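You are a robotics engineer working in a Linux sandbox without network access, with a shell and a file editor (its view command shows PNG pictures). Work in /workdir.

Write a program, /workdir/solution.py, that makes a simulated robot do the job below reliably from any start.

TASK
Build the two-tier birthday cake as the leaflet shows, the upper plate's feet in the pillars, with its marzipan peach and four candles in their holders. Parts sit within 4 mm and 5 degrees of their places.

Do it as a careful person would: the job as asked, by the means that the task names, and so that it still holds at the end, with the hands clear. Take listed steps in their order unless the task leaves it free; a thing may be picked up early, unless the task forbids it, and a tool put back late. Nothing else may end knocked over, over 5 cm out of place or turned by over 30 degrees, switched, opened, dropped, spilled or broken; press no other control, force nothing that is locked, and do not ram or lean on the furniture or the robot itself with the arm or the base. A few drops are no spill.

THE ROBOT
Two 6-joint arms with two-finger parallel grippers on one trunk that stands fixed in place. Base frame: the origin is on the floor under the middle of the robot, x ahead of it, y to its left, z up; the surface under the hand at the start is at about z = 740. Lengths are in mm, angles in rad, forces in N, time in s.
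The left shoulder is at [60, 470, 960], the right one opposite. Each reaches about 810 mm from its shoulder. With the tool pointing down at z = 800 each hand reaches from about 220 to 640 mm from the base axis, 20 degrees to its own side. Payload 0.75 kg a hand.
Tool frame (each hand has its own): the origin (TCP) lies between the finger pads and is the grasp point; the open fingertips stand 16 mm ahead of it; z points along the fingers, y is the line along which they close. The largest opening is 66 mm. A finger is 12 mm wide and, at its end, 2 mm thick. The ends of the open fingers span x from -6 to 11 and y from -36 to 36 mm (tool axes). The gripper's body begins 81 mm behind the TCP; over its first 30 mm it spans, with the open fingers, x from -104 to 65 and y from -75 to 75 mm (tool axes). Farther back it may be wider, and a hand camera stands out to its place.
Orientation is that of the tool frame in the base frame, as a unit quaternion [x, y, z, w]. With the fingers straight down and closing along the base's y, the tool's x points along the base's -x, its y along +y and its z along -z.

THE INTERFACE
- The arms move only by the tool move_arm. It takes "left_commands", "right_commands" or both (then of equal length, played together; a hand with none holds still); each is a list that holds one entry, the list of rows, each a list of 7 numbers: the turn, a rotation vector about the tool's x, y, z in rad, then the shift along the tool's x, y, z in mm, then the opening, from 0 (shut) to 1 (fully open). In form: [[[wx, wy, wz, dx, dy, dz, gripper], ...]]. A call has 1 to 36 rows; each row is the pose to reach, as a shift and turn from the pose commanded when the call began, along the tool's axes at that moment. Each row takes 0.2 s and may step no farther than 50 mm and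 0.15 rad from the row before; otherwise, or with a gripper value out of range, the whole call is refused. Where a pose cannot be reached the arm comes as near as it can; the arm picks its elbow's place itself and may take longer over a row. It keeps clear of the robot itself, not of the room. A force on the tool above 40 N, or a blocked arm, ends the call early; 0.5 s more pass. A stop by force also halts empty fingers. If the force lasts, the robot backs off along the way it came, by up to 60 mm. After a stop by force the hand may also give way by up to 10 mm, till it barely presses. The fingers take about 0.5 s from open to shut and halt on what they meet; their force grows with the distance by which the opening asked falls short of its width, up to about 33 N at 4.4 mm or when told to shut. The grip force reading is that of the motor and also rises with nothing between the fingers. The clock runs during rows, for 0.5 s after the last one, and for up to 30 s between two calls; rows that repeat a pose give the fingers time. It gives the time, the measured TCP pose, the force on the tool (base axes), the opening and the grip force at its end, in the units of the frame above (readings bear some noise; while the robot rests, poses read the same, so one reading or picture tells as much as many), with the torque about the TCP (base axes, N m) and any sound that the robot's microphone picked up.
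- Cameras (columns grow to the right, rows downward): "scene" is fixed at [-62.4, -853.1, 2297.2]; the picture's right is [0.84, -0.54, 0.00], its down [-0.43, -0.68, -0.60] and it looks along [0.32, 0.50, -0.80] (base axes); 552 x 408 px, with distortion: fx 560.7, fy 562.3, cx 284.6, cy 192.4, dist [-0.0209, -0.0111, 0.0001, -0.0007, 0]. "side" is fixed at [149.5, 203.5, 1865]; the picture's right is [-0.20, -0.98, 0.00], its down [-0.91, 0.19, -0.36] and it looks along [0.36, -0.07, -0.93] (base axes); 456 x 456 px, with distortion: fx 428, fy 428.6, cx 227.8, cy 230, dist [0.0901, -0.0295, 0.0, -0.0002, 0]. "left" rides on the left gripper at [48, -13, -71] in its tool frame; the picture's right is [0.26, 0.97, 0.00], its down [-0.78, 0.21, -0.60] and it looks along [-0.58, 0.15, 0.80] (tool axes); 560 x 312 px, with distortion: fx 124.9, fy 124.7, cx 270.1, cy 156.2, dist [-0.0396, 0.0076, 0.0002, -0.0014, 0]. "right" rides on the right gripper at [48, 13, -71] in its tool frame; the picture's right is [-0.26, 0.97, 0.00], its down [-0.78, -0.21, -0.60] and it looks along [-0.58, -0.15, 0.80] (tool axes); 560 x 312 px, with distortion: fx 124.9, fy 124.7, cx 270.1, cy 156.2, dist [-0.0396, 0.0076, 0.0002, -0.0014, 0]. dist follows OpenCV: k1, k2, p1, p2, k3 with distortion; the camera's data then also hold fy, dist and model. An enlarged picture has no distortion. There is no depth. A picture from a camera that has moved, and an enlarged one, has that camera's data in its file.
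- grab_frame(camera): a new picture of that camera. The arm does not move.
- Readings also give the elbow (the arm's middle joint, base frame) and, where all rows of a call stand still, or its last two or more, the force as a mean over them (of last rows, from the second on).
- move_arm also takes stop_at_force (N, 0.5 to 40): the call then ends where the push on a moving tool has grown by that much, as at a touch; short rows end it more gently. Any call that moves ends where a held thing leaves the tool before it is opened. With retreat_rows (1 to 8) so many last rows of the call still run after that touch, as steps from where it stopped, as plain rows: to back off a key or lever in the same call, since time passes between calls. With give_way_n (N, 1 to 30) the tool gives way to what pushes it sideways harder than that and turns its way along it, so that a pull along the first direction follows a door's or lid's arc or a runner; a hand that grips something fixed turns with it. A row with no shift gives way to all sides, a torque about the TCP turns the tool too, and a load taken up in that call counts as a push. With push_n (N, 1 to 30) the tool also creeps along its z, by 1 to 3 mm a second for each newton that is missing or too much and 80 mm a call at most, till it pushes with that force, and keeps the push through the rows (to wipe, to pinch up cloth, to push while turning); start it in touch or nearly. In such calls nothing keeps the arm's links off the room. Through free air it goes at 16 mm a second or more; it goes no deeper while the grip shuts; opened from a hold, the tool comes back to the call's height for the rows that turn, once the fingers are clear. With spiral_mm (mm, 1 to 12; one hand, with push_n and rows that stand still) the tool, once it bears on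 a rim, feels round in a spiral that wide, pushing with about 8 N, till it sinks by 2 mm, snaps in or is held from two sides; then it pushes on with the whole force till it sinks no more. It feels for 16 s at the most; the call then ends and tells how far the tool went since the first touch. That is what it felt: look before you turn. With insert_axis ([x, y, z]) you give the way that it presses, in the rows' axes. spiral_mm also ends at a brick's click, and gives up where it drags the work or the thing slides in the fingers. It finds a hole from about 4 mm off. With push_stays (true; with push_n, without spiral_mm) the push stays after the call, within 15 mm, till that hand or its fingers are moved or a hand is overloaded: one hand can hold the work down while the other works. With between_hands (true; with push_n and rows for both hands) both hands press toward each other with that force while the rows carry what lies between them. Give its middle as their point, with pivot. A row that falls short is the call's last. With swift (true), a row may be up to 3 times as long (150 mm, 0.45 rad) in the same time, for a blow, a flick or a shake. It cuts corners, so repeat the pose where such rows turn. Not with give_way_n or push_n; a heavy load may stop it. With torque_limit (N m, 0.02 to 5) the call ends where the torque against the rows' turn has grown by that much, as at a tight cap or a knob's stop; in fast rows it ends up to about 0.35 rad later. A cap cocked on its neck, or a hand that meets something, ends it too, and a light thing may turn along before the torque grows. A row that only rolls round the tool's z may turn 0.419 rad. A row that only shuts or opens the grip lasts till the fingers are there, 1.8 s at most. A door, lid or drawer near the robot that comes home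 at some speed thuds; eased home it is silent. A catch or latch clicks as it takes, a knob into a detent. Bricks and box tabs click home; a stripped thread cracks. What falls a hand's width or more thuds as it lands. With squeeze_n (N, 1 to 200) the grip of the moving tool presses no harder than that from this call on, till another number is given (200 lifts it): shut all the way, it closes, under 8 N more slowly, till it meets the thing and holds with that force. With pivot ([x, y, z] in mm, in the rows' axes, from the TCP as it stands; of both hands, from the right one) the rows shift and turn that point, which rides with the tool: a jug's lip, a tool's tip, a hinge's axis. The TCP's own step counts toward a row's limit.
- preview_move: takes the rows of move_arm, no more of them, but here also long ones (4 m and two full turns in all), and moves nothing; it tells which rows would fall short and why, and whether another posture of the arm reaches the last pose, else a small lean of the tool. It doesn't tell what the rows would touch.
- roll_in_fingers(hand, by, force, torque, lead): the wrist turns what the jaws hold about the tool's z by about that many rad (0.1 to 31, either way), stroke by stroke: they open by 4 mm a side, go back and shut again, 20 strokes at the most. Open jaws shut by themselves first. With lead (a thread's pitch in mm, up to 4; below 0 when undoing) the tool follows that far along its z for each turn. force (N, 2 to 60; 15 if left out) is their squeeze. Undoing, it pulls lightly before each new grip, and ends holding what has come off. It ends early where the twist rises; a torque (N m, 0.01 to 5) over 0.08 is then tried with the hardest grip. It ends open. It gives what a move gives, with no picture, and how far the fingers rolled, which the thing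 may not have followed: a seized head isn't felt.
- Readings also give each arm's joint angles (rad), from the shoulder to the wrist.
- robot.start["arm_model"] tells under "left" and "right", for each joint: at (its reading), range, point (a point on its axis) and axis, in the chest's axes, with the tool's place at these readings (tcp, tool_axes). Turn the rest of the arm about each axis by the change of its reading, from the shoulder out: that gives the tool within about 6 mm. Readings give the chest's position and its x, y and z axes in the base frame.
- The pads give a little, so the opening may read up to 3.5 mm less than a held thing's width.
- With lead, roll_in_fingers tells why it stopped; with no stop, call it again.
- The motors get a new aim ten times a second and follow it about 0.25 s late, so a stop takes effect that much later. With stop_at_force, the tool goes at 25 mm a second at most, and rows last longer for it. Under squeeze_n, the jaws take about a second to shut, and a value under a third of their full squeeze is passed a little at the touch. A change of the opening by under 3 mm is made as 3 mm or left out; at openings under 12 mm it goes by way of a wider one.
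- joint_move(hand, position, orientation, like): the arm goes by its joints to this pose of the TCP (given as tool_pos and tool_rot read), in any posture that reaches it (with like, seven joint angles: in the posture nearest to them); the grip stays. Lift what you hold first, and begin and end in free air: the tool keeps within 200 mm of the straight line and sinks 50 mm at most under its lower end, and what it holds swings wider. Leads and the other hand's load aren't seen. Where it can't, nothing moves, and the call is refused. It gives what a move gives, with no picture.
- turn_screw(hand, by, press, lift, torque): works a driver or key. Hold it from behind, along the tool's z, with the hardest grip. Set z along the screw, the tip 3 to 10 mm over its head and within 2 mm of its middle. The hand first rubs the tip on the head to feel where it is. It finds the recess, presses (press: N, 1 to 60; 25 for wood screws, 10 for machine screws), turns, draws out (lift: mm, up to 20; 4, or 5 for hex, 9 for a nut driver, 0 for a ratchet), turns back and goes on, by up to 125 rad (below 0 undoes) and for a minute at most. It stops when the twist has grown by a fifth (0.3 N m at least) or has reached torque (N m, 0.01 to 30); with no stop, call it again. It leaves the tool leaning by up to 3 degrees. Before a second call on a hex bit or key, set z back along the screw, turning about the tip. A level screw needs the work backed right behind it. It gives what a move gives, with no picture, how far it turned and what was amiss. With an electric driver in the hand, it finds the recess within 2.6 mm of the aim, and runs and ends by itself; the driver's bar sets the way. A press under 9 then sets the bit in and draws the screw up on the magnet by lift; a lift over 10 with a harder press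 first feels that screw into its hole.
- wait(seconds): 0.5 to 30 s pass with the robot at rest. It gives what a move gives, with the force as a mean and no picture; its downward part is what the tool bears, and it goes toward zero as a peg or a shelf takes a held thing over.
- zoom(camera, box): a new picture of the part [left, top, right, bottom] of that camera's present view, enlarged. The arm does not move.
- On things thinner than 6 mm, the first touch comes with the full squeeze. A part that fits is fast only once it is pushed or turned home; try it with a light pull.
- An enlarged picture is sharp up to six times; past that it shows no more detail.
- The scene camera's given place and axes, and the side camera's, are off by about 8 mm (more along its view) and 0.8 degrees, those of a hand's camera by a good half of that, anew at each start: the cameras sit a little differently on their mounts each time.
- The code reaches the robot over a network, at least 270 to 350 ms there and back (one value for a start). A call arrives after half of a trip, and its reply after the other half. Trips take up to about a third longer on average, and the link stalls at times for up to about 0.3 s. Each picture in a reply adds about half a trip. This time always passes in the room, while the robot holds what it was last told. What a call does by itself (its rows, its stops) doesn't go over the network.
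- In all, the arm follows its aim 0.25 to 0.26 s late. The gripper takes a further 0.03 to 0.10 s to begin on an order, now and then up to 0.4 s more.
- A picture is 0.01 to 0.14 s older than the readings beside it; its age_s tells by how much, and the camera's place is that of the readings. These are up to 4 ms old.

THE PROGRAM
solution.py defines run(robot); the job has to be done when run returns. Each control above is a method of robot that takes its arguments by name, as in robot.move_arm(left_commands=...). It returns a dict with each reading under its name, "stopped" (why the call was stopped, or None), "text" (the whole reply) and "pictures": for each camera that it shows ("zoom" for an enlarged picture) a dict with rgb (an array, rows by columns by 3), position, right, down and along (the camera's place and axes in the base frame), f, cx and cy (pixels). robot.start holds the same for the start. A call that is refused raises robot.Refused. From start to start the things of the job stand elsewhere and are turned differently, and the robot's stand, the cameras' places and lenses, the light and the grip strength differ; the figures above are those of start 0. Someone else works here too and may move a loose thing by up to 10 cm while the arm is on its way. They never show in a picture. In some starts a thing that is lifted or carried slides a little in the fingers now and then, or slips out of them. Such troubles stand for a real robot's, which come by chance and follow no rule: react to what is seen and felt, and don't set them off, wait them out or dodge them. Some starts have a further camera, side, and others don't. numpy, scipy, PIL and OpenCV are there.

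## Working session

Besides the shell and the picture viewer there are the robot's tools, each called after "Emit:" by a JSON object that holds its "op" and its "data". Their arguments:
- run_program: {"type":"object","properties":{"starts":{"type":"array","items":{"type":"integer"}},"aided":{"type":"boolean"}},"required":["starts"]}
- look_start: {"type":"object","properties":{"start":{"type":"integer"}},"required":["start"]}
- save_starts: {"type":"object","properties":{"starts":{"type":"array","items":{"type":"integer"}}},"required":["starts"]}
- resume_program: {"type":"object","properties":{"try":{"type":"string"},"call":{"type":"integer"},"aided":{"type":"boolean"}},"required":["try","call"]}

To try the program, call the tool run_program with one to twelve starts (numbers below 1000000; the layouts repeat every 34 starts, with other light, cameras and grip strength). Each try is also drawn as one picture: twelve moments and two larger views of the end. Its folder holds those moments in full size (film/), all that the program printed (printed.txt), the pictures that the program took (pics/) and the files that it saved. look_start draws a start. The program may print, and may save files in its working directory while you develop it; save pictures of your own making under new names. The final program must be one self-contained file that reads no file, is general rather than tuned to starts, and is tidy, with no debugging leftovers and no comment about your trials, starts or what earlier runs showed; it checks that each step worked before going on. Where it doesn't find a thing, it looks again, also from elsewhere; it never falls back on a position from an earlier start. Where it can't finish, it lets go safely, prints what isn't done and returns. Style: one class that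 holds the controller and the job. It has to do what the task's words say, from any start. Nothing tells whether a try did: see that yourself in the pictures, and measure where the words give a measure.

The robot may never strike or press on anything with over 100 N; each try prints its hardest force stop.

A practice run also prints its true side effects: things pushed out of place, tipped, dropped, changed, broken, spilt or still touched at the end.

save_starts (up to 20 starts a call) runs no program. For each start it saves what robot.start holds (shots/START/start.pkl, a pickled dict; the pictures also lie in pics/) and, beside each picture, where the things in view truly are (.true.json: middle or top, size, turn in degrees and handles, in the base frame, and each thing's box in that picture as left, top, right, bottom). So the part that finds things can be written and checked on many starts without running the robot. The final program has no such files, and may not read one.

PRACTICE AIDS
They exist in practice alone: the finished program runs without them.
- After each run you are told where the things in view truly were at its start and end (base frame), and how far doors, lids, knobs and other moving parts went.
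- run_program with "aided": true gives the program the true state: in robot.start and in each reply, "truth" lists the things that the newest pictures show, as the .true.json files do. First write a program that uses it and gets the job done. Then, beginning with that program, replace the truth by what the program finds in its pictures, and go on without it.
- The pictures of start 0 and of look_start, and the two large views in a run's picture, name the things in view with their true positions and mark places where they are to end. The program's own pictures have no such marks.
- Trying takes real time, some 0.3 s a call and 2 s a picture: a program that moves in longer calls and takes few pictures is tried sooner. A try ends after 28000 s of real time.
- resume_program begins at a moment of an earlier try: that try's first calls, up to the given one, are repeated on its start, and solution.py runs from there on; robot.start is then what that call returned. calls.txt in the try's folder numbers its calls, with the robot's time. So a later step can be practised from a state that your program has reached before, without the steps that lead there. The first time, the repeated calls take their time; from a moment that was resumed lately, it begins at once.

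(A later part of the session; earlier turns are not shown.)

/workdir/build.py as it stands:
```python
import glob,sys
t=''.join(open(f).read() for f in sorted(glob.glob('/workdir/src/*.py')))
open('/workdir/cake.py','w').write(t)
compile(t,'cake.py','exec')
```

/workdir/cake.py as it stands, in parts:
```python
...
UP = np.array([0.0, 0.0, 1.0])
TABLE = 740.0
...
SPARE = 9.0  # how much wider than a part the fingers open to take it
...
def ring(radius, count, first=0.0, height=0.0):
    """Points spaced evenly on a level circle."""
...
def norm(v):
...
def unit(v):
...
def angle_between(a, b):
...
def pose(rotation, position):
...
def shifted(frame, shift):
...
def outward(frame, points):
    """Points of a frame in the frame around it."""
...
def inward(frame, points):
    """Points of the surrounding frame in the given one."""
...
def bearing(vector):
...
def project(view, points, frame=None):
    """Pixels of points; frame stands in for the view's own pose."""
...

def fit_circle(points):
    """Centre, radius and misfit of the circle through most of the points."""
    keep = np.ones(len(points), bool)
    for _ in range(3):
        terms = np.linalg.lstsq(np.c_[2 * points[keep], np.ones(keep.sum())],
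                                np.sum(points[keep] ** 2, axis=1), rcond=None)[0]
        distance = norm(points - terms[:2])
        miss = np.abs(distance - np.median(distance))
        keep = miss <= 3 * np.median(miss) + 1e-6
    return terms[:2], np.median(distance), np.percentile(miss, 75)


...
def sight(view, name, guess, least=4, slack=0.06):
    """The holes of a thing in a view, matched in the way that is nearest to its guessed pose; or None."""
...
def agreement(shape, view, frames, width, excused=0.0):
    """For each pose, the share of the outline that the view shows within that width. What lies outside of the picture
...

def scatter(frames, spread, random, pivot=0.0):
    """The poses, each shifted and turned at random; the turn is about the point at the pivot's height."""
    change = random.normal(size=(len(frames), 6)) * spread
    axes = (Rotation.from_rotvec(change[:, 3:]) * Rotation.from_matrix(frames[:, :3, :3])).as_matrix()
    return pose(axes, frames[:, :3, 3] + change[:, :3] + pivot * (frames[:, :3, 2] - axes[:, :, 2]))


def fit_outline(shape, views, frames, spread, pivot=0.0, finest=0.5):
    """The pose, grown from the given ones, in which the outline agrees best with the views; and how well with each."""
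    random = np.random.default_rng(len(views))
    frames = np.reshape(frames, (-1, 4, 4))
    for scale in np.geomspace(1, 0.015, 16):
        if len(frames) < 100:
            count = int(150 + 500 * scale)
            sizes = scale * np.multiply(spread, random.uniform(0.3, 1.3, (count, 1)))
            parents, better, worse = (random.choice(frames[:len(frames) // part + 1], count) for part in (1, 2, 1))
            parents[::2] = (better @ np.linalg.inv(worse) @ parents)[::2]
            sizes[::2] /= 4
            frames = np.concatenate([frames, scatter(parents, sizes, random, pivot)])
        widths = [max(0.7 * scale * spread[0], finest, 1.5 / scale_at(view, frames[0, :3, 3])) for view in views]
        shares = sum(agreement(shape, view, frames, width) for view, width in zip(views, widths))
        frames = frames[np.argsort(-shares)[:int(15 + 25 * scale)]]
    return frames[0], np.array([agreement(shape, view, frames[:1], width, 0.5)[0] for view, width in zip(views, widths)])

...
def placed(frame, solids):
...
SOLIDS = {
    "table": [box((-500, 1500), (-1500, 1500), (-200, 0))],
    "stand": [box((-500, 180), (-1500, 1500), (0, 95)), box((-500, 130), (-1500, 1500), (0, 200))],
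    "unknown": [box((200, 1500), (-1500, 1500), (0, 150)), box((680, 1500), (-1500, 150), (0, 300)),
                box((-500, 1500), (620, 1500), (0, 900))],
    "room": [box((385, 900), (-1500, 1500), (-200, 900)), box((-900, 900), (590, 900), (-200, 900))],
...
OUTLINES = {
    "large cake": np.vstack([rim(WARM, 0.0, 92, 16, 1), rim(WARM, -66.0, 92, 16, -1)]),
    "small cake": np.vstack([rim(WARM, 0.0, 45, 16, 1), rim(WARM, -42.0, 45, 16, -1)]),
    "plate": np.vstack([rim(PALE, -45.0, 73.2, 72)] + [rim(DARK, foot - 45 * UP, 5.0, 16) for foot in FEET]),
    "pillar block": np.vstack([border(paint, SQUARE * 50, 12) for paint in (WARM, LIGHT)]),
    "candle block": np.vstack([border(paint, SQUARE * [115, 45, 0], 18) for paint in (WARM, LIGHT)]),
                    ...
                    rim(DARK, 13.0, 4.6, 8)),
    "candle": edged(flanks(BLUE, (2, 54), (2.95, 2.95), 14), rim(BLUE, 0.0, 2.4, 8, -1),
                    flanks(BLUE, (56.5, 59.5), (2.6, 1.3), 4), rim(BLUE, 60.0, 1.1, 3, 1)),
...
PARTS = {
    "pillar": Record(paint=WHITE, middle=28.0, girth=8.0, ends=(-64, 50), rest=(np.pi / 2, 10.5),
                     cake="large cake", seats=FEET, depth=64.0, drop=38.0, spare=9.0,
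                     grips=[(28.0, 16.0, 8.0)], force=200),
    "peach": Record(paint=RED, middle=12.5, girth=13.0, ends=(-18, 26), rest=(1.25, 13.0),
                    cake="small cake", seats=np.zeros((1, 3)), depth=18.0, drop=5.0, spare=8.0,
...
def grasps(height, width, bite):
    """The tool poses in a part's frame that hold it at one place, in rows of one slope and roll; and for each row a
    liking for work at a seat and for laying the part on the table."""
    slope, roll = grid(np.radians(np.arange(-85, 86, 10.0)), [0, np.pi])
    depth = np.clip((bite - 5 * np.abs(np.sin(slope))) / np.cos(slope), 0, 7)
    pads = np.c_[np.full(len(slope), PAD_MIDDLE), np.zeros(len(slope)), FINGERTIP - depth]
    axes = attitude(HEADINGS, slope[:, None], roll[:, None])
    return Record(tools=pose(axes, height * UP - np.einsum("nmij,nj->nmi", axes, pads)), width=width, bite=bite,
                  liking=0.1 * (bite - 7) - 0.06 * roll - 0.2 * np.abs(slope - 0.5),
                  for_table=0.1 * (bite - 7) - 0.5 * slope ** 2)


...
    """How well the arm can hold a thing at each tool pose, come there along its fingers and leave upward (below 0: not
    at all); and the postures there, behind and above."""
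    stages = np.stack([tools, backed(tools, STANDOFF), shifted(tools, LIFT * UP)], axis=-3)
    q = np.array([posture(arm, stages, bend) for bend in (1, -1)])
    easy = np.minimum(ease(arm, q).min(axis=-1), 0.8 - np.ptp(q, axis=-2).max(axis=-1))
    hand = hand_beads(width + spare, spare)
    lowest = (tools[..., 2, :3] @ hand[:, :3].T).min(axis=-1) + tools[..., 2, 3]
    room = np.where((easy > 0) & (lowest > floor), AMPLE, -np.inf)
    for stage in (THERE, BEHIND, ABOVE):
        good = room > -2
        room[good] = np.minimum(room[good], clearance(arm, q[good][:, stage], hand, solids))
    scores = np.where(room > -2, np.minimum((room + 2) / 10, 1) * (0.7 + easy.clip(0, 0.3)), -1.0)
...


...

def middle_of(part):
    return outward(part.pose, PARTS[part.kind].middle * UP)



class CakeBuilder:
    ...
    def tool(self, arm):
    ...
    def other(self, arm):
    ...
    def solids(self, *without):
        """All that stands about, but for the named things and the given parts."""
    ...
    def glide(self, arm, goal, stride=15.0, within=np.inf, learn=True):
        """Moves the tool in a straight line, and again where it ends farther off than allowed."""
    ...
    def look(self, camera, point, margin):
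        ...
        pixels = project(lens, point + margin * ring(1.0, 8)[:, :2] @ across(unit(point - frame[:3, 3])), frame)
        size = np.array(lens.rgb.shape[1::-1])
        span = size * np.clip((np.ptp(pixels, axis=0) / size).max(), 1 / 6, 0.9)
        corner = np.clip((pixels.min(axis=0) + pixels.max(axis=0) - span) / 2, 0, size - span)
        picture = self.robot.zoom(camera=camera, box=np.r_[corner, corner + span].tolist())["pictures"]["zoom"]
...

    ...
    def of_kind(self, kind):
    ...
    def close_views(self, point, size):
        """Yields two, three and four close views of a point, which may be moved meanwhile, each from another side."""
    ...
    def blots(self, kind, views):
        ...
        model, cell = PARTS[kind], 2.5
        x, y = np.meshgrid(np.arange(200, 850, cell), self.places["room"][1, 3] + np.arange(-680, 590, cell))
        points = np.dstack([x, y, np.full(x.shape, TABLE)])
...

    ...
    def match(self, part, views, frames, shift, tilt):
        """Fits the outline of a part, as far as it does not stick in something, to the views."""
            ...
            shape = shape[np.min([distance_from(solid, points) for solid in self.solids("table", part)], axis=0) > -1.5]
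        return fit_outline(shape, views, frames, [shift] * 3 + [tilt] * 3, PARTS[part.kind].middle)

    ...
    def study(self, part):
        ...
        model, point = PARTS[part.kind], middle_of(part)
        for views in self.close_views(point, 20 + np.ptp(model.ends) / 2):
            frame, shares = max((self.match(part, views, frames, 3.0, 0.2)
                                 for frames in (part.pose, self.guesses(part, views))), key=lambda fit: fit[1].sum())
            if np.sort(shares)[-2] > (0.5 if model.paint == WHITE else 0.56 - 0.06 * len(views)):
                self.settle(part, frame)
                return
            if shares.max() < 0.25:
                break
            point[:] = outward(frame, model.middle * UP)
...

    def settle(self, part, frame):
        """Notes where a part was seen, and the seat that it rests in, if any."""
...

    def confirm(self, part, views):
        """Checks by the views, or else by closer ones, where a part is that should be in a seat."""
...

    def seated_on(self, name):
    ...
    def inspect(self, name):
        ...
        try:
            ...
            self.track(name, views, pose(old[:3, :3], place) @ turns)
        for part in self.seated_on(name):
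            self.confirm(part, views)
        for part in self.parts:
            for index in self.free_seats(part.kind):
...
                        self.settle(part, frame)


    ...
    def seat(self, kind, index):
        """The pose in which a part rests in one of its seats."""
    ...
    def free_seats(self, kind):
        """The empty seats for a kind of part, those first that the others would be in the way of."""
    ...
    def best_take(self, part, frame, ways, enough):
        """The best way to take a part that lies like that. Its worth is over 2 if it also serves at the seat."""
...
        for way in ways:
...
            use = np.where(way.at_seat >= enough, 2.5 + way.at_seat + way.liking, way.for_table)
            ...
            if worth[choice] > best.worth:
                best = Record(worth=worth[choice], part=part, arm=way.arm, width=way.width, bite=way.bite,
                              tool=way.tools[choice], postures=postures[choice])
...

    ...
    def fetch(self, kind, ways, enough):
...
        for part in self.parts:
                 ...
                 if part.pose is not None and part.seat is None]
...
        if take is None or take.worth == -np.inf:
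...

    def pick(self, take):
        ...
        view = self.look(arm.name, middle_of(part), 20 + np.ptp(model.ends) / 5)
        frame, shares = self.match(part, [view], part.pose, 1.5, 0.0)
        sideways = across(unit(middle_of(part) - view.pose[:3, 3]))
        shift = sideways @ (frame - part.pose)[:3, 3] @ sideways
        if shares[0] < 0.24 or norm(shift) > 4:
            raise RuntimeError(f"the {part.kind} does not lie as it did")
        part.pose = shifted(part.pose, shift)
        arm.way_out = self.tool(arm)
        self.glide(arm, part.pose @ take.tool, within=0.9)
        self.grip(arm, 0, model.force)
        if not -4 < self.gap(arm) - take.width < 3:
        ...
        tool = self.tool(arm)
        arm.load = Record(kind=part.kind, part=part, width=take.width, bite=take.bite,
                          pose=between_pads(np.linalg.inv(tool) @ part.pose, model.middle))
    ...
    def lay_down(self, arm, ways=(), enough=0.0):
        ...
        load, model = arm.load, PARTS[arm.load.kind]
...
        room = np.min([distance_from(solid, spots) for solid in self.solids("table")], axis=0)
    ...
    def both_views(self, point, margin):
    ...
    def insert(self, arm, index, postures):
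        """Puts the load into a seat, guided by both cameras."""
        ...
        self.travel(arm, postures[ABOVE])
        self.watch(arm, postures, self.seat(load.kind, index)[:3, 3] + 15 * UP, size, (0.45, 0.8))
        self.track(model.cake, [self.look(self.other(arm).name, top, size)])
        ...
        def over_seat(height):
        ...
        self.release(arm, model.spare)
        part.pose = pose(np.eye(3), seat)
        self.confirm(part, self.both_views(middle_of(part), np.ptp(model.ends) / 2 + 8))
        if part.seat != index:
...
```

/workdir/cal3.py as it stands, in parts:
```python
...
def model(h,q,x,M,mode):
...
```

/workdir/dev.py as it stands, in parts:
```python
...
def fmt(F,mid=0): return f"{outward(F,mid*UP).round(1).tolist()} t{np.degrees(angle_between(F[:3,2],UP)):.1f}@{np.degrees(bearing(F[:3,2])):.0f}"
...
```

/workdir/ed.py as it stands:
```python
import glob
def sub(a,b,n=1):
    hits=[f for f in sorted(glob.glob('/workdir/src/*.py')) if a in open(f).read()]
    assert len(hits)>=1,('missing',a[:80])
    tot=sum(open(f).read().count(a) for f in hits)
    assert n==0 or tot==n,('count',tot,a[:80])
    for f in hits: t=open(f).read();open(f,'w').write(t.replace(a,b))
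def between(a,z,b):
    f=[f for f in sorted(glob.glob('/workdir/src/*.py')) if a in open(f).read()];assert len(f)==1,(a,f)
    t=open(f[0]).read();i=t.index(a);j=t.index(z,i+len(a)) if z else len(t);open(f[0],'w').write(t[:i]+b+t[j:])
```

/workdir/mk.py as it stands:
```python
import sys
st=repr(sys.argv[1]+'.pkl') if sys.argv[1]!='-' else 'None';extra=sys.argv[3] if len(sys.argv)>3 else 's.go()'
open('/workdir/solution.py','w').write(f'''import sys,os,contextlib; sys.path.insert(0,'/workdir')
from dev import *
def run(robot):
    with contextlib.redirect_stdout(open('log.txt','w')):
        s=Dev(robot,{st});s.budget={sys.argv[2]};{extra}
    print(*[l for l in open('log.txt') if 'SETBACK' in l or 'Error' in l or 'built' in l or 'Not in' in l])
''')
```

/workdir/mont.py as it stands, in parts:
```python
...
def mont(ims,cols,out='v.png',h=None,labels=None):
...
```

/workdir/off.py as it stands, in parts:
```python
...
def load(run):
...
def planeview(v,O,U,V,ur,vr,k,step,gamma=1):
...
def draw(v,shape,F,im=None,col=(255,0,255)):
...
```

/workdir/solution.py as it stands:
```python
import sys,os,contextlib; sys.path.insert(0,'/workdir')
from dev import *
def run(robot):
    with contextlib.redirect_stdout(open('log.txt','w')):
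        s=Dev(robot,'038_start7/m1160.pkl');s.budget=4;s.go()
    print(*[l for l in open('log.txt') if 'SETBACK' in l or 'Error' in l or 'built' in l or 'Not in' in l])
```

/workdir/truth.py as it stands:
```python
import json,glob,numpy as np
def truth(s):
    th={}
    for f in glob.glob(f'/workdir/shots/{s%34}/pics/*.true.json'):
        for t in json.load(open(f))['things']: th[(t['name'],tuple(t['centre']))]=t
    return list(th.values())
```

```bash
cd /workdir; python3 - <<'E'
from ed import *
# a part that lies loose on a cake goes first
sub('''        take = max(takes, key=lambda option: option.worth, default=None)''',
'''        take = max(takes, key=lambda option: option.worth + 9 * (middle_of(option.part)[2] > TABLE + 120), default=None)''')
sub("best = Record(worth=-np.inf)","best = Record(worth=-np.inf, part=part)")
sub('"""Picks up the handiest loose part of a kind. Returns the arm that holds it."""','"""Picks up a loose part of a kind: one on the cake, else the handiest. Returns the arm that holds it."""')
sub('''        for part in self.seated_on(name):
            self.confirm(part, views)''','''        for part in self.seated_on(name):
            self.confirm(part, views)
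        for part in self.parts:
            for index in self.free_seats(part.kind):
                if part.pose is None and PARTS[part.kind].cake == name:
                    frame, shares = self.match(part, views, self.seat(part.kind, index), 2.0, 0.04)
                    if shares.mean() > 0.45:
                        self.settle(part, frame)
''')
sub("def rate(arm, tools, width, spare, solids):","def rate(arm, tools, width, spare, solids, floor=TABLE - 2.5):")
sub("(lowest > TABLE - 2.5)","(lowest > floor)")
sub('''        for way in ways:
            scores, postures = rate(way.arm, frame @ way.tools, way.width, SPARE, self.solids("table", part))''','''        floor = min(TABLE - 2.5, outward(frame, PARTS[part.kind].middle * UP)[2] - 4.5)
        for way in ways:
            scores, postures = rate(way.arm, frame @ way.tools, way.width, SPARE, self.solids("table", part), floor)''')
sub('''        spots = np.c_[self.random.uniform([250, -350], [600, 450], (400, 2)), np.full(400, TABLE + model.rest[1] + 1)]''',
'''        height = TABLE + max(model.rest[1], load.bite) + 1
        spots = np.c_[self.random.uniform([250, -350], [600, 450], (400, 2)), np.full(400, height)]''')
sub("width=width,\n                  liking","width=width, bite=bite,\n                  liking")
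sub("arm=way.arm, width=way.width,","arm=way.arm, width=way.width, bite=way.bite,")
sub("part=part, width=take.width,","part=part, width=take.width, bite=take.bite,")
sub("np.arange(-620, 590, cell)","np.arange(-680, 590, cell)")
sub("if shares[0] < 0.2 or norm(shift) > 4","if shares[0] < 0.24 or norm(shift) > 4")
sub("if shares.max() < 0.2:\n                break","if shares.max() < 0.25:\n                break")
sub("0.6 - 0.09 * len(views)","0.56 - 0.06 * len(views)")
E
python3 build.py;  python3 mk.py 038_start7/m1160 4
```

```text
(no output)
```

Emit:
{"op": "resume_program", "data": {"try": "038_start7", "call": 1160}}

```text
start 7: the program ran to its end; ended at 2026 s after 450 calls; force stops 0; side effects: none; picture: runs/039_start7/film.png
truly, at the start (base frame, mm): cake pillar middle [520.0, 250.0, 803.0], turned -88.0 degrees; cake pillar middle [521.0, 200.0, 803.0], turned -88.0 degrees; cake pillar middle [570.0, 252.0, 803.0], turned -88.0 degrees; cake pillar middle [571.0, 202.0, 803.0], turned -88.0 degrees; small cake middle [629.0, 400.0, 804.0], turned -128.0 degrees; candle holder middle [434.0, -16.0, 748.0], turned 12.0 degrees; birthday candle middle [625.0, -156.0, 776.0], turned -106.0 degrees; candle holder middle [404.0, -103.0, 748.0], turned -66.0 degrees; birthday candle middle [612.0, -199.0, 776.0], turned -106.0 degrees; candle holder middle [559.0, -119.0, 763.0], turned -50.0 degrees; birthday candle middle [599.0, -242.0, 776.0], turned -106.0 degrees; candle holder middle [575.0, -428.0, 748.0], turned 132.0 degrees; birthday candle middle [587.0, -286.0, 776.0], turned -106.0 degrees; marzipan peach middle [468.0, -389.0, 749.0], turned 12.0 degrees; pillar block middle [546.0, 226.0, 760.0], turned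 -88.0 degrees; large cake middle [579.0, 30.0, 781.0], turned -90.0 degrees
truly, at the end (base frame, mm): cake pillar middle [622.0, -13.0, 815.0], turned -154.0 degrees; cake pillar middle [536.0, -13.0, 815.0], turned -81.0 degrees; cake pillar middle [621.0, 73.0, 815.0], turned -120.0 degrees; small cake middle [580.0, 29.0, 891.0], turned -180.0 degrees; candle holder middle [580.0, -2.0, 917.0], turned 140.0 degrees; birthday candle middle [627.0, -157.0, 776.0], turned -124.0 degrees; candle holder middle [611.0, 30.0, 917.0], turned -22.0 degrees; birthday candle middle [611.0, 30.0, 952.0], turned -43.0 degrees; candle holder middle [548.0, 29.0, 917.0], turned -6.0 degrees; birthday candle middle [581.0, -2.0, 952.0], turned -102.0 degrees; candle holder middle [579.0, 61.0, 917.0], turned -113.0 degrees; birthday candle middle [580.0, 61.0, 952.0], turned -81.0 degrees; marzipan peach middle [580.0, 30.0, 923.0], turned -132.0 degrees; candle block middle [576.0, -231.0, 753.0], turned -109.0 degrees; birthday cake leaflet middle [827.0, -242.0, 873.0], turned -93.0 degrees; large cake middle [579.0, 30.0, 781.0], turned -90.0 degrees
#1196 v7 SETBACK the holder does not lie as it did ['fill', 'fetch', 'pick']
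 #1339 v32 SETBACK the candle does not lie as it did ['fill', 'fetch', 'pick']
 #1486 v53 SETBACK the candle does not lie as it did ['fill', 'fetch', 'pick']
 #1610 v72 SETBACK the candle does not lie as it did ['fill', 'fetch', 'pick']
```

```bash
cd /workdir; grep -v 'split\|   at \|confirm peach' runs/039_start7/log.txt | cut -c1-130 
```

```text
#1176 v2  track small cake [0.49 0.72 0.39 0.08] [0.46 0.47]
#1176 v2  f1 confirm holder [583.6, -1.2, 926.6] t2.3@50 [0.41 0.6 ] d [ 1.   0.3 -0.7]
#1176 v2  f2 confirm holder [614.7, 30.5, 926.5] t4.4@167 [0.59 0.43] d [-0.5  0.4 -0.4]
#1176 v2  f3 confirm holder [576.8, 61.9, 930.6] t21.2@-110 [0.22 0.2 ] d [-4.9  0.5  2.8]
#1183 v4  f4 study holder [575.7, 57.0, 943.1] t30.5@-77 [0.15 0.26] d [-1.1 -4.9 12.6]
#1183 v4  f5 study holder [613.8, 34.6, 938.4] t91.9@26 [0.21 0.33] d global
#1187 v5  f6 study holder [584.6, 47.6, 940.2] t43.3@27 [0.2  0.19 0.18] d [  7.8 -14.3   9.7]
#1187 v5  f7 study holder [613.8, 36.0, 938.6] t94.6@28 [0.18 0.33 0.22] d global
#1191 v6  f8 study holder [580.8, 31.6, 923.9] t125.7@104 [0.25 0.23 0.16 0.23] d [  3.9 -30.3  -6.7]
#1191 v6  f9 study holder [614.2, 31.1, 939.4] t176.1@-69 [0.24 0.34 0.34 0.2 ] d global
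#1191 v6  f10 confirm holder [552.0, 30.0, 926.4] t2.3@172 [0.59 0.6 ] d [-0.3 -1.  -0.5]
#1191 v6 PICK holder left [614.2, 31.1, 939.4] t176.1@-69 worth 0.62 w4.6 slope 11 inpart -15 head -69 camup True
#1196 v7  f11 pick holder [609.1, 37.8, 939.9] t176.1@-69 [0.18] d [-5.1  6.7  0.5]
#1196 v7  gap 13.9 0.1
#1196 v7 SETBACK the holder does not lie as it did ['fill', 'fetch', 'pick']
#1210 v9  track small cake [ 0.55 -0.27 -0.67  0.65] [0.62 0.52]
#1210 v9  f13 confirm holder [584.5, -1.8, 926.2] t4.4@139 [0.56 0.56] d [-0.1 -0.4  0.3]
#1210 v9  f14 confirm holder [615.0, 30.8, 926.3] t3.5@155 [0.61 0.39] d [-0.2  0.2  0.5]
#1210 v9  f15 confirm holder [552.6, 29.5, 925.7] t1.9@174 [0.6  0.58] d [-0.   0.2  0. ]
#1217 v11  f16 study holder [613.0, 30.7, 939.7] t168.5@4 [0.24 0.36] d [-1.2 -0.4  0.3]
#1217 v11  f17 study holder [583.9, -1.3, 938.9] t178.2@4 [0.38 0.27] d global
#1221 v12  f18 study holder [613.0, 30.6, 939.6] t168.6@5 [0.24 0.35 0.16] d [-1.2 -0.5  0.2]
#1221 v12  f19 study holder [583.6, -1.4, 938.8] t175.2@-8 [0.38 0.27 0.24] d global
#1226 v13  f20 study holder [614.1, 30.6, 939.5] t177.0@21 [0.23 0.33 0.16 0.23] d [-0.  -0.5  0. ]
#1226 v13  f21 study holder [582.6, -2.2, 936.3] t103.4@-105 [0.19 0.25 0.24 0.24] d global
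#1265 v23  f22 study holder [454.6, -56.8, 747.5] t64.7@-171 [0.37 0.28] d [-0.4  0.  -0. ]
#1265 v23  f23 study holder [455.2, -56.8, 747.5] t90.0@173 [0.45 0.44] d global
#1265 v23 PICK holder left [455.2, -56.8, 747.5] t90.0@173 worth 4.21 w15.0 slope 52 inpart 35 head -28 camup False
#1276 v24  f24 pick holder [455.2, -57.0, 745.1] t90.0@173 [0.56] d [ 0.  -0.2 -2.4]
#1290 v24  gap 13.9 28.4
#1290 v24 INSERT holder 1 head -78 [583.51  61.04 919.63] [ 0.45  0.79  1.02  0.99  0.93 -1.4 ]
#1299 v25  track small cake [-0.03  0.31  0.    0.31] [0.47]
#1301 v27  f25 sight_load holder [585.4, 64.2, 972.2] t1.9@-8 [0.46 0.47] d [-0.   0.6 -0.8]
#1313 v29  f26 sight_load holder [584.6, 61.8, 949.1] t1.1@-115 [0.45 0.38] d [0.6 0.2 0.4]
#1323 v29  release [583.9, 61.1, 927.7] t0.2@77
#1330 v31  f27 confirm holder [583.2, 60.7, 926.5] t0.2@135 [0.48 0.5 ] d [-0.1 -0.7  0.4]
#1330 v31 MARK 251 s cpu 22
#1330 v31 PICK candle right [617.8, -198.4, 786.0] t0.0@0 worth 4.43 w6.0 slope 25 inpart 25 head 2 camup False
#1339 v32  f28 pick candle [642.4, -200.3, 788.8] t0.0@0 [0.89] d [24.6 -1.9  2.8]
#1339 v32  gap 15.1 0.0
#1339 v32 SETBACK the candle does not lie as it did ['fill', 'fetch', 'pick']
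#1357 v34  track small cake [ -0.24  -0.47   0.58 -90.51] [0.57 0.51]
#1357 v34  f30 confirm holder [552.3, 29.5, 926.3] t2.2@142 [0.6  0.57] d [ 0.4 -0.1 -0.5]
#1357 v34  f31 confirm holder [584.6, -2.0, 926.4] t3.2@125 [0.51 0.56] d [ 0.2 -1.  -0.5]
#1357 v34  f32 confirm holder [615.1, 30.5, 926.9] t5.2@159 [0.56 0.48] d [ 1.   0.  -0.2]
#1357 v34  f33 confirm holder [583.2, 60.2, 926.5] t3.5@180 [0.61 0.59] d [-0.1 -1.2  0.2]
#1370 v36  f34 study candle [616.6, -200.0, 785.6] t6.2@74 [0.56 0.76] d [-1.2 -1.5 -0.4]
#1370 v36  f35 study candle [617.1, -198.5, 786.9] t3.4@-125 [0.36 0.47] d global
#1370 v36 PICK candle right [616.6, -200.0, 785.6] t6.2@74 worth 4.44 w6.0 slope 27 inpart 25 head -1 camup False
#1377 v37  f36 pick candle [611.9, -200.1, 786.5] t6.2@74 [0.54] d [-4.7 -0.2  0.9]
#1387 v37  gap 4.6 27.7
#1387 v37 INSERT candle 1 head 60 [614.77  30.32 922.21] [ 0.64  0.89  0.82  0.87  0.48 -0.94]
#1396 v38  track small cake [-0.88 -0.22  0.    0.62] [0.46]
#1398 v40  f37 sight_load candle [615.6, 33.5, 1016.5] t3.0@56 [0.48 0.7 ] d [2.  1.9 2.3]
#1410 v42  f38 sight_load candle [611.9, 28.1, 976.0] t4.9@-119 [0.56 0.63] d [-2.1 -2.  -0.9]
#1419 v42  release [613.7, 31.0, 925.2] t0.0@-100
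#1425 v44  f39 confirm candle [614.2, 30.2, 962.0] t0.8@2 [0.76 0.79] d [ 0.3 -0.3 -0.2]
#1425 v44 MARK 401 s cpu 32
#1425 v44 PICK candle right [605.2, -241.6, 786.0] t0.0@0 worth 4.49 w6.0 slope 25 inpart 25 head -16 camup False
#1435 v45  f40 pick candle [605.4, -241.2, 783.7] t0.0@0 [0.33] d [ 0.2  0.4 -2.3]
#1445 v45  gap 4.6 28.1
#1445 v45 INSERT candle 0 head 6 [583.67  -1.33 922.21] [ 0.93  0.85  0.91 -1.14  0.82  1.46]
#1452 v46  track small cake [0.64 0.46 0.   0.02] [0.4]
#1454 v48  f41 sight_load candle [585.4, -1.5, 1016.3] t3.7@-4 [0.43 0.67] d [1.9 0.2 3.2]
#1459 v50  f42 sight_load candle [582.3, -0.8, 976.6] t0.2@172 [0.49 0.61] d [-2.   0.1 -1. ]
#1469 v50  release [584.8, -1.4, 925.0] t0.2@-170
#1476 v52  f43 confirm candle [584.6, -1.5, 962.2] t0.4@-115 [0.73 0.83] d [ 0.3 -0.7 -0. ]
#1476 v52 MARK 497 s cpu 36
#1476 v52 PICK candle right [592.6, -284.8, 786.0] t0.0@0 worth 4.42 w6.0 slope 15 inpart 15 head -10 camup False
#1486 v53  f44 pick candle [611.9, -290.1, 792.6] t0.0@0 [0.87] d [19.2 -5.2  6.6]
#1486 v53  gap 14.8 0.0
#1486 v53 SETBACK the candle does not lie as it did ['fill', 'fetch', 'pick']
#1504 v55  track small cake [ 0.11  0.4  -0.3  -0.63] [0.54 0.53]
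#1504 v55  f46 confirm holder [552.1, 30.2, 926.5] t1.1@-149 [0.61 0.57] d [-0.1  0.   0.6]
#1504 v55  f47 confirm holder [581.9, 0.3, 929.0] t27.7@152 [0.42 0.45] d [-2.6  1.6  2.8]
#1512 v57  f48 study holder [583.6, -0.9, 926.6] t3.7@-2 [0.47 0.45] d [ 1.7 -1.1 -2.3]
#1512 v57  f49 study holder [583.8, -0.4, 928.8] t173.1@84 [0.32 0.36] d global
#1512 v57  f50 confirm holder [614.4, 33.8, 930.7] t19.3@76 [0.43 0.29] d [-0.6  2.7  4.1]
#1520 v59  f51 study holder [615.4, 30.9, 926.2] t9.5@167 [0.4  0.37] d [ 1.  -2.9 -4.6]
#1520 v59  f52 study holder [613.6, 35.7, 933.4] t160.4@105 [0.33 0.21] d global
#1526 v60  f53 study holder [615.3, 31.0, 926.2] t6.1@142 [0.36 0.39 0.3 ] d [ 0.9 -2.8 -4.6]
#1526 v60  f54 study holder [614.7, 27.8, 934.0] t167.6@-84 [0.38 0.19 0.24] d global
#1532 v61  f55 study holder [615.1, 31.0, 926.2] t6.0@147 [0.36 0.4  0.29 0.37] d [ 0.8 -2.8 -4.5]
#1532 v61  f56 study holder [614.6, 32.3, 927.8] t171.2@81 [0.27 0.19 0.27 0.33] d global
#1532 v61  f57 confirm holder [582.9, 61.2, 926.9] t4.7@167 [0.62 0.48] d [-0.2  0.4  0.7]
#1532 v61  f58 confirm candle [613.8, 31.4, 960.9] t3.6@-10 [0.66 0.7 ] d [-1.1  0.7 -0.8]
#1532 v61  f59 confirm candle [584.1, -1.0, 961.4] t1.7@-29 [0.65 0.75] d [-0.3  0.2 -0.5]
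#1547 v63  f60 study candle [588.8, -283.5, 785.9] t2.5@-34 [0.69 0.62] d [-3.9  1.3 -0.1]
#1547 v63  f61 study candle [588.9, -283.7, 786.0] t1.9@-25 [0.44 0.39] d global
#1547 v63 PICK candle right [588.8, -283.5, 785.9] t2.5@-34 worth 4.41 w6.0 slope 17 inpart 15 head -18 camup False
#1551 v64  f62 pick candle [601.8, -289.6, 789.3] t2.5@-34 [0.87] d [13.  -6.1  3.3]
#1561 v64  gap 4.6 27.6
#1561 v64 INSERT candle 2 head 24 [583.2   61.53 921.91] [ 0.93  0.9   0.93 -1.47  0.49  1.65]
#1572 v65  track small cake [-0.21 -0.4   0.    0.16] [0.4]
#1574 v67  f63 sight_load candle [586.8, 62.5, 1013.3] t4.2@-145 [0.51 0.61] d [ 2.7  1.3 -2.5]
#1586 v69  f64 sight_load candle [581.5, 60.4, 978.1] t2.5@34 [0.52 0.59] d [-1.5 -1.3 -0.1]
#1593 v69  release [583.3, 60.8, 924.1] t0.1@-178
#1600 v71  f65 confirm candle [583.2, 62.0, 961.5] t1.6@0 [0.75 0.85] d [ 0.3  0.8 -0.4]
#1600 v71 MARK 698 s cpu 51
#1600 v71 PICK candle right [630.3, -155.2, 786.0] t0.0@0 worth 4.44 w6.0 slope 35 inpart 35 head 56 camup False
#1610 v72  f66 pick candle [643.4, -143.2, 785.0] t0.0@0 [0.88] d [13.1 12.  -1. ]
#1610 v72  gap 13.6 0.0
#1610 v72 SETBACK the candle does not lie as it did ['fill', 'fetch', 'pick']
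#1610 v72 MARK 715 s cpu 53
```

```bash
cd /workdir; cat > pv.py <<'E'
from off import *
s=load(sys.argv[1]);ims=[];lab=[]
for i in map(int,sys.argv[2:]):
  kind,ids,F=s.fits[i][:3];e=PARTS[kind].ends;k=min(9,600/(e[1]-e[0]+20))
  for j in ids:
    v=s.views[j];U=unit(np.cross(F[:3,2],F[:3,3]-v.pose[:3,3]));d=F[:3,3]-v.pose[:3,3];w=10 if kind=='candle' else 15
    ims.append(planeview(v,F[:3,3],U,-F[:3,2],(-w,w),(-e[1]-10,-e[0]+10),k,5,.6));lab.append(f'f{i} {v.camera}');print(i,v.camera,round(norm(d)),np.degrees(bearing(d)).round(),np.degrees(np.arcsin(-unit(d)[2])).round(),'offaxis',np.degrees(angle_between(d,v.pose[:3,2])).round())
mont(ims,len(ims),h=600,labels=lab)
E
python3 pv.py 039_start7 37 38 41 42 63 64
```

```text
37 left 149 -40.0 12.0 offaxis 46.0
37 right 97 52.0 21.0 offaxis 32.0
38 left 163 -40.0 26.0 offaxis 33.0
38 right 98 53.0 19.0 offaxis 33.0
41 left 170 -82.0 16.0 offaxis 55.0
41 right 95 -2.0 22.0 offaxis 32.0
42 left 184 -82.0 28.0 offaxis 44.0
42 right 94 -2.0 19.0 offaxis 33.0
63 left 157 -62.0 22.0 offaxis 40.0
63 right 96 16.0 15.0 offaxis 36.0
64 left 174 -66.0 32.0 offaxis 29.0
64 right 93 15.0 20.0 offaxis 36.0
```

View /workdir/v.png

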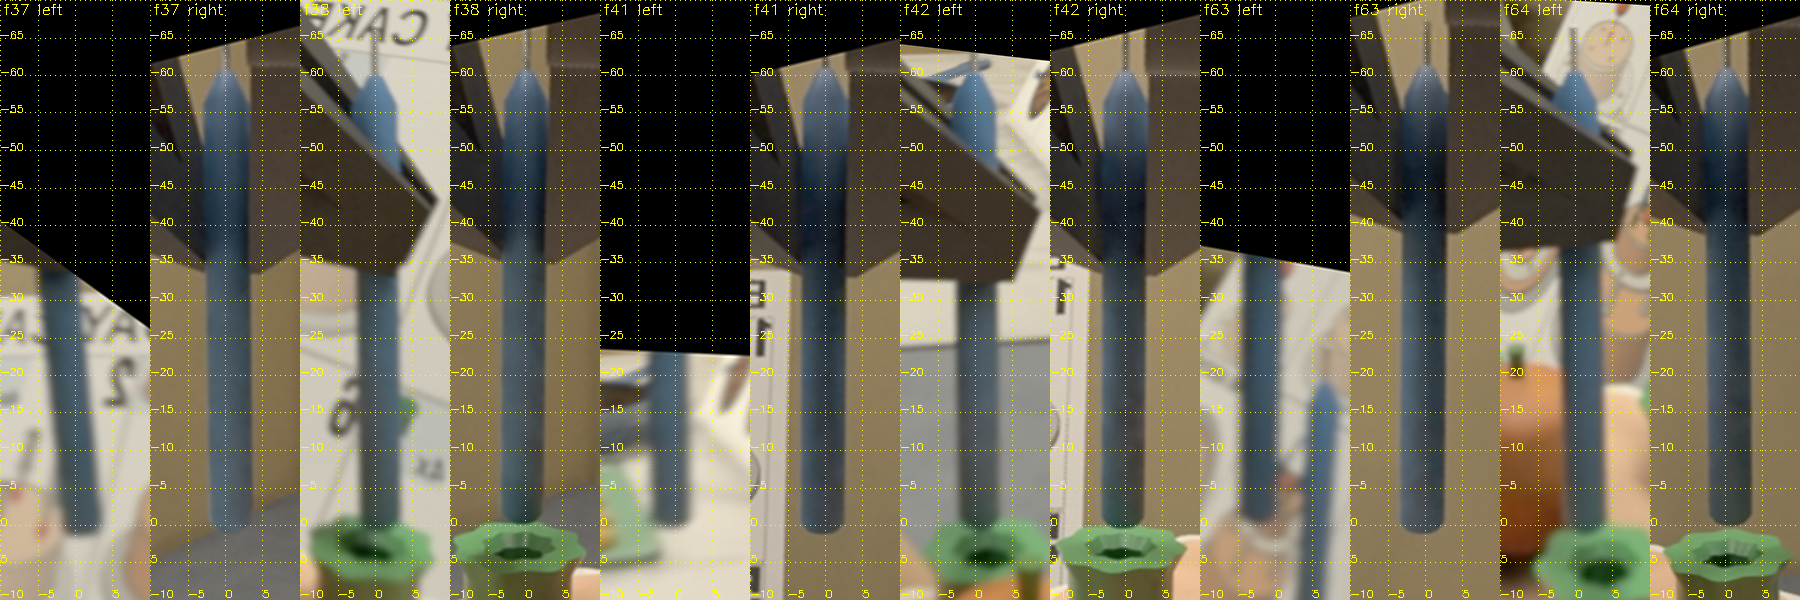

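```bash
cd /workdir; python3 - <<'E'
from ed import *
between("def scatter(frames",'''        widths = [max(''','''def varied(frames, changes, pivot):
    """The poses, each shifted and turned by its change; the turn is about the point at the pivot's height."""
    axes = (Rotation.from_rotvec(changes[:, 3:]) * Rotation.from_matrix(frames[:, :3, :3])).as_matrix()
    return pose(axes, frames[:, :3, 3] + changes[:, :3] + pivot * (frames[:, :3, 2] - axes[:, :, 2]))


def fit_outline(shape, views, frames, spread, pivot=0.0, finest=0.5, keep_range=False):
    """The pose, bred from the given ones, in which the outline agrees best with the views; and how well with each.
    A third of each brood varies freely, a third by differences of good poses and a third along a line of sight."""
    random = np.random.default_rng(len(views))
    frames = np.reshape(frames, (-1, 4, 4))
    for scale in np.geomspace(1, 0.015, 18):
        if len(frames) < 100:
            count = int(60 + 170 * scale)
            parents, better, worse = (random.choice(frames[:len(frames) // part + 1], (3, count)) for part in (1, 2, 1))
            parents[1] = better[1] @ np.linalg.inv(worse[1]) @ parents[1]
            changes = random.normal(size=(3, count, 6)) * random.uniform(0.3, 1.3, (3, count, 1))
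            changes *= np.reshape([scale, scale / 4, np.sqrt(scale)], (3, 1, 1))
            lines = unit(outward(frames[0], pivot * UP) - random.choice([view.pose[:3, 3] for view in views], count))
            changes[2] = np.c_[lines, np.cross(lines, frames[0, :3, 2])] * np.repeat(changes[2, :, :2], 3, axis=1)
            if keep_range:
                changes[..., :3] -= (changes[..., :3] @ lines[0])[..., None] * lines[0]
            frames = np.concatenate([frames, varied(parents.reshape(-1, 4, 4), changes.reshape(-1, 6) * spread, pivot)])
''')
sub('''def fit_circle(points):''','''def blanked(view, clouds):
    """The view without what lies within the bounds of each cloud of points."""
    logs = view.logs.copy()
    for cloud in clouds:
        if inward(view.pose, cloud)[:, 2].min() > 10:
            cv2.fillConvexPoly(logs, cv2.convexHull(project(view, cloud).astype(np.int32)), (np.nan,) * 3)
    return Record(**{**vars(view), "logs": logs})


def fit_circle(points):''')
sub('''def middle_of(part):''','''def hulls(part):
    """Points round each piece of a part."""
    return [outward(solid.pose, np.vstack([ring(solid.half[0] + 1, 12, height=end * solid.half[-1]) for end in (-1, 1)]))
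            for solid in placed(part.pose, SOLIDS[part.kind])]


def middle_of(part):''')
sub('''[shift] * 3 + [tilt] * 3, PARTS[part.kind].middle)''','''[shift] * 3 + [tilt] * 3, PARTS[part.kind].middle,
                           keep_range=len(views) == 1)''')
sub('''        for views in self.close_views(point, 20 + np.ptp(model.ends) / 2):
''','''        others = [hull for other in self.of_kind(part.kind)
                  if other is not part and other.pose is not None and other.sure for hull in hulls(other)]
        for views in self.close_views(point, 20 + np.ptp(model.ends) / 2):
            views = [blanked(view, others) for view in views]
''')
between("    def confirm(self, part, views):","        self.settle(part, frame)",'''    def confirm(self, part, index, views):
        """Checks by the views, or else by closer ones, where a part is that should be in a seat."""
        frame, shares = self.match(part, views, self.seat(part.kind, index), 1.5, 0.0)
''')
sub("            self.confirm(part, views)","            self.confirm(part, part.seat, views)")
sub("self.seat(part.kind, index), 2.0, 0.04)","self.seat(part.kind, index), 1.5, 0.0)")
sub('''        part.pose = pose(np.eye(3), seat)
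        self.confirm(part, self.both_views(middle_of(part), np.ptp(model.ends) / 2 + 8))''','''        self.confirm(part, index, self.both_views(seat + model.middle * UP, np.ptp(model.ends) / 2 + 8))''')
sub("(2.95, 2.95), 14","(2.8, 2.8), 14")
between("        frame, shares = self.match(part, [view], part.pose, 1.5","        arm.way_out = self.tool(arm)",'''        frame, shares = self.match(part, [view], part.pose, 3.0, 0.0)
        if shares[0] < 0.24 or norm((frame - part.pose)[:3, 3]) > (7 if shares[0] > 0.45 else 4):
            raise RuntimeError(f"the {part.kind} does not lie as it did")
        part.pose = frame
''')
sub('''        arm.way_out = self.tool(arm)
        for play in''','''        arm.way_out = self.tool(arm)
        self.glide(arm, over_seat(model.depth + 16))
        for play in''')
sub("self.seat(load.kind, index)[:3, 3] + 15 * UP","self.seat(load.kind, index)[:3, 3] + 20 * UP")
E
python3 build.py; cat > t1.py <<'E'
from off import *
for run,idx in (('039_start7',(28,40,44,66,37,38,41,42,63,64,47,50,11)),('038_start7',(23,40,41,53))):
  s=load(run)
  for i in idx:
    kind,ids,F,F0,tag=s.fits[i]
    V=[s.views[j] for j in ids];sh=OUTLINES[kind]
    if tag=='confirm': sh=sh[sh[:,2]>(-1.5 if kind=='holder' else 9.5)];F0=pose(np.eye(3),F0[:3,3])
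    if tag=='pick' and kind=='candle': sh=sh[sh[:,2]>19]
    sp={'pick':(3,0),'confirm':(1.5,0)}.get(tag,(3,.15));t=time.time()
    G,a=fit_outline(sh,V,F0,np.repeat(sp,3),PARTS[kind].middle,keep_range=len(V)==1);print(i,tag,kind,fmt(G),a,(G-F0)[:3,3].round(1),round(time.time()-t,2), inward(V[-1].tools['right'],outward(G,np.outer([0,44],UP))).ravel() if tag[0]=='s' else '')
E
python3 t1.py
```

```text
28 pick candle [617.9, -198.8, 747.2] t0.0@0 [0.85] [ 0.1 -0.4  1.2] 0.14 
40 pick candle [603.1, -247.2, 747.1] t0.0@0 [0.84] [-2.1 -5.6  1.1] 0.13 
44 pick candle [592.5, -285.0, 747.6] t0.0@0 [0.84] [-0.2 -0.2  1.6] 0.13 
66 pick candle [632.1, -156.2, 746.9] t0.0@0 [0.84] [ 1.8 -1.   0.9] 0.13 
37 sight_load candle [614.8, 33.6, 975.8] t1.8@-107 [0.54 0.7 ] [1.2 2.  1.6] 0.39 [40.08 -0.01 28.78  0.79 -0.37  8.97]
38 sight_load candle [613.6, 31.1, 936.0] t4.9@-120 [0.57 0.65] [-0.6  1.2 -0.9] 0.38 [40.68  0.49 27.85  1.51 -0.06  7.8 ]
41 sight_load candle [583.1, -1.7, 976.4] t3.5@1 [0.44 0.7 ] [-0.3  0.1  3.3] 0.38 [40.78  0.11 25.33 -0.18 -0.22  9.27]
42 sight_load candle [582.5, -0.9, 936.5] t0.3@152 [0.49 0.63] [-1.6 -0.1 -1. ] 0.38 [42.47  0.59 23.98  1.6   0.23  7.68]
63 sight_load candle [587.8, 63.2, 973.3] t2.7@-147 [0.56 0.64] [ 3.6  1.8 -2.4] 0.39 [47.11  0.21 24.57  5.15 -0.   11.31]
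64 sight_load candle [580.1, 60.2, 938.6] t2.0@8 [0.54 0.6 ] [-2.8 -1.7  0.4] 0.39 [47.31  0.15 22.93  5.24 -0.47 10.08]
47 confirm holder [584.1, -1.0, 920.1] t0.0@0 [0.51 0.51] [-0.6  0.7  0.5] 0.34 
50 confirm holder [614.3, 31.9, 920.5] t0.0@0 [0.57 0.42] [-1.2  1.   0.3] 0.33 
11 pick holder [613.1, 31.1, 946.5] t176.1@-69 [0.15] [-0.9 -0.5  0.6] 0.27 
23 pick holder [309.1, -25.8, 754.0] t89.5@137 [0.13] [ -5.6 -20.4   7.7] 0.21 
40 sight_load candle [614.0, 31.8, 972.5] t1.5@33 [0.48 0.73] [-0.2  0.  -3.2] 0.31 [45.59  0.14 29.45  5.2  -0.38 12.  ]
41 sight_load candle [612.4, 27.4, 940.0] t3.1@69 [0.51 0.67] [-1.3 -2.8  3.2] 0.31 [44.89  0.44 28.77  5.07 -0.11 10.07]
53 sight_load candle [618.2, 35.7, 973.8] t6.5@-125 [0.55 0.68] [ 2.9  4.2 -2.5] 0.31 [44.19 -0.39 33.5   6.39  0.03 10.99]
```

```bash
cd /workdir; cat > t1.py <<'E'
from off import *
s=load('039_start7');ims=[]
for i in (63,37):
    kind,ids,F,F0,tag=s.fits[i];V=[s.views[j] for j in ids];sh=OUTLINES[kind]
    G,a=fit_outline(sh,V,F0,np.repeat((3,.15),3),PARTS[kind].middle);ims.append(draw(V[0],sh,G))
    U=unit(np.cross(G[:3,2],G[:3,3]-V[0].pose[:3,3]))
    for p in (BLUE,WHITE): print(agreement(sh[sh[:,9]==p],V[0],shifted(G,np.arange(-4,4.1,.5)[:,None]*U),.5))
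mont(ims,2,h=450)
E
python3 t1.py
```

```text
[-0.02 -0.    0.01  0.09  0.16  0.08  0.    0.    0.09  0.14  0.08  0.03  0.   -0.02 -0.13 -0.24 -0.16]
[0.2  0.14 0.13 0.2  0.31 0.41 0.42 0.41 0.34 0.31 0.28 0.23 0.19 0.18 0.23 0.33 0.31]
[-0.03 -0.02 -0.01  0.07  0.15  0.09  0.    0.02  0.07  0.11  0.07  0.03  0.02  0.01 -0.04 -0.15 -0.12]
[0.17 0.17 0.14 0.21 0.33 0.43 0.47 0.47 0.37 0.25 0.17 0.15 0.18 0.15 0.15 0.27 0.28]
```

View /workdir/v.png

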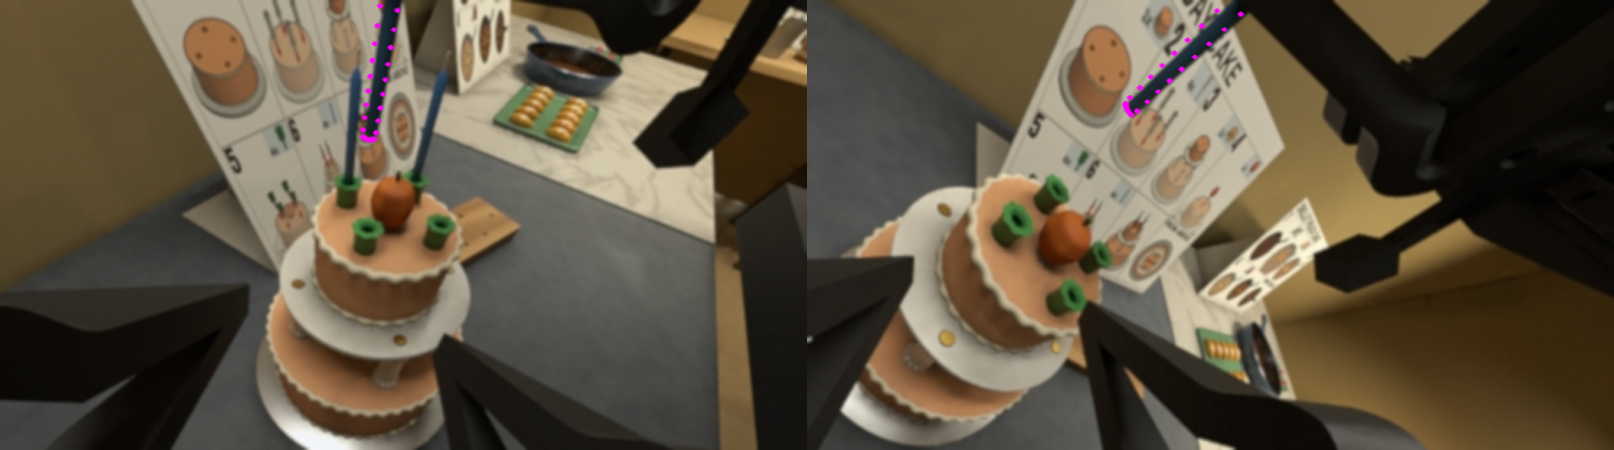

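```bash
cd /workdir; python3 - <<'E'
from ed import *
sub('''        size = np.array(lens.rgb.shape[1::-1])
        span =''','''        size = np.array(lens.rgb.shape[1::-1])
        pixels = pixels.clip(0, size)
        span =''')
E
python3 build.py; python3 mk.py - 5; python3 - <<'E'
import sys;sys.path.insert(0,'/workdir')
from truth import truth
print([(k,*[int(x) for x in [t for t in truth(k) if t['name']=='large cake'][0]['centre'][:2]]) for k in range(34)])
E
nproc
```

```text
2Traceback (most recent call last):
  File "<stdin>", line 3, in <module>
IndexError: list index out of range
```

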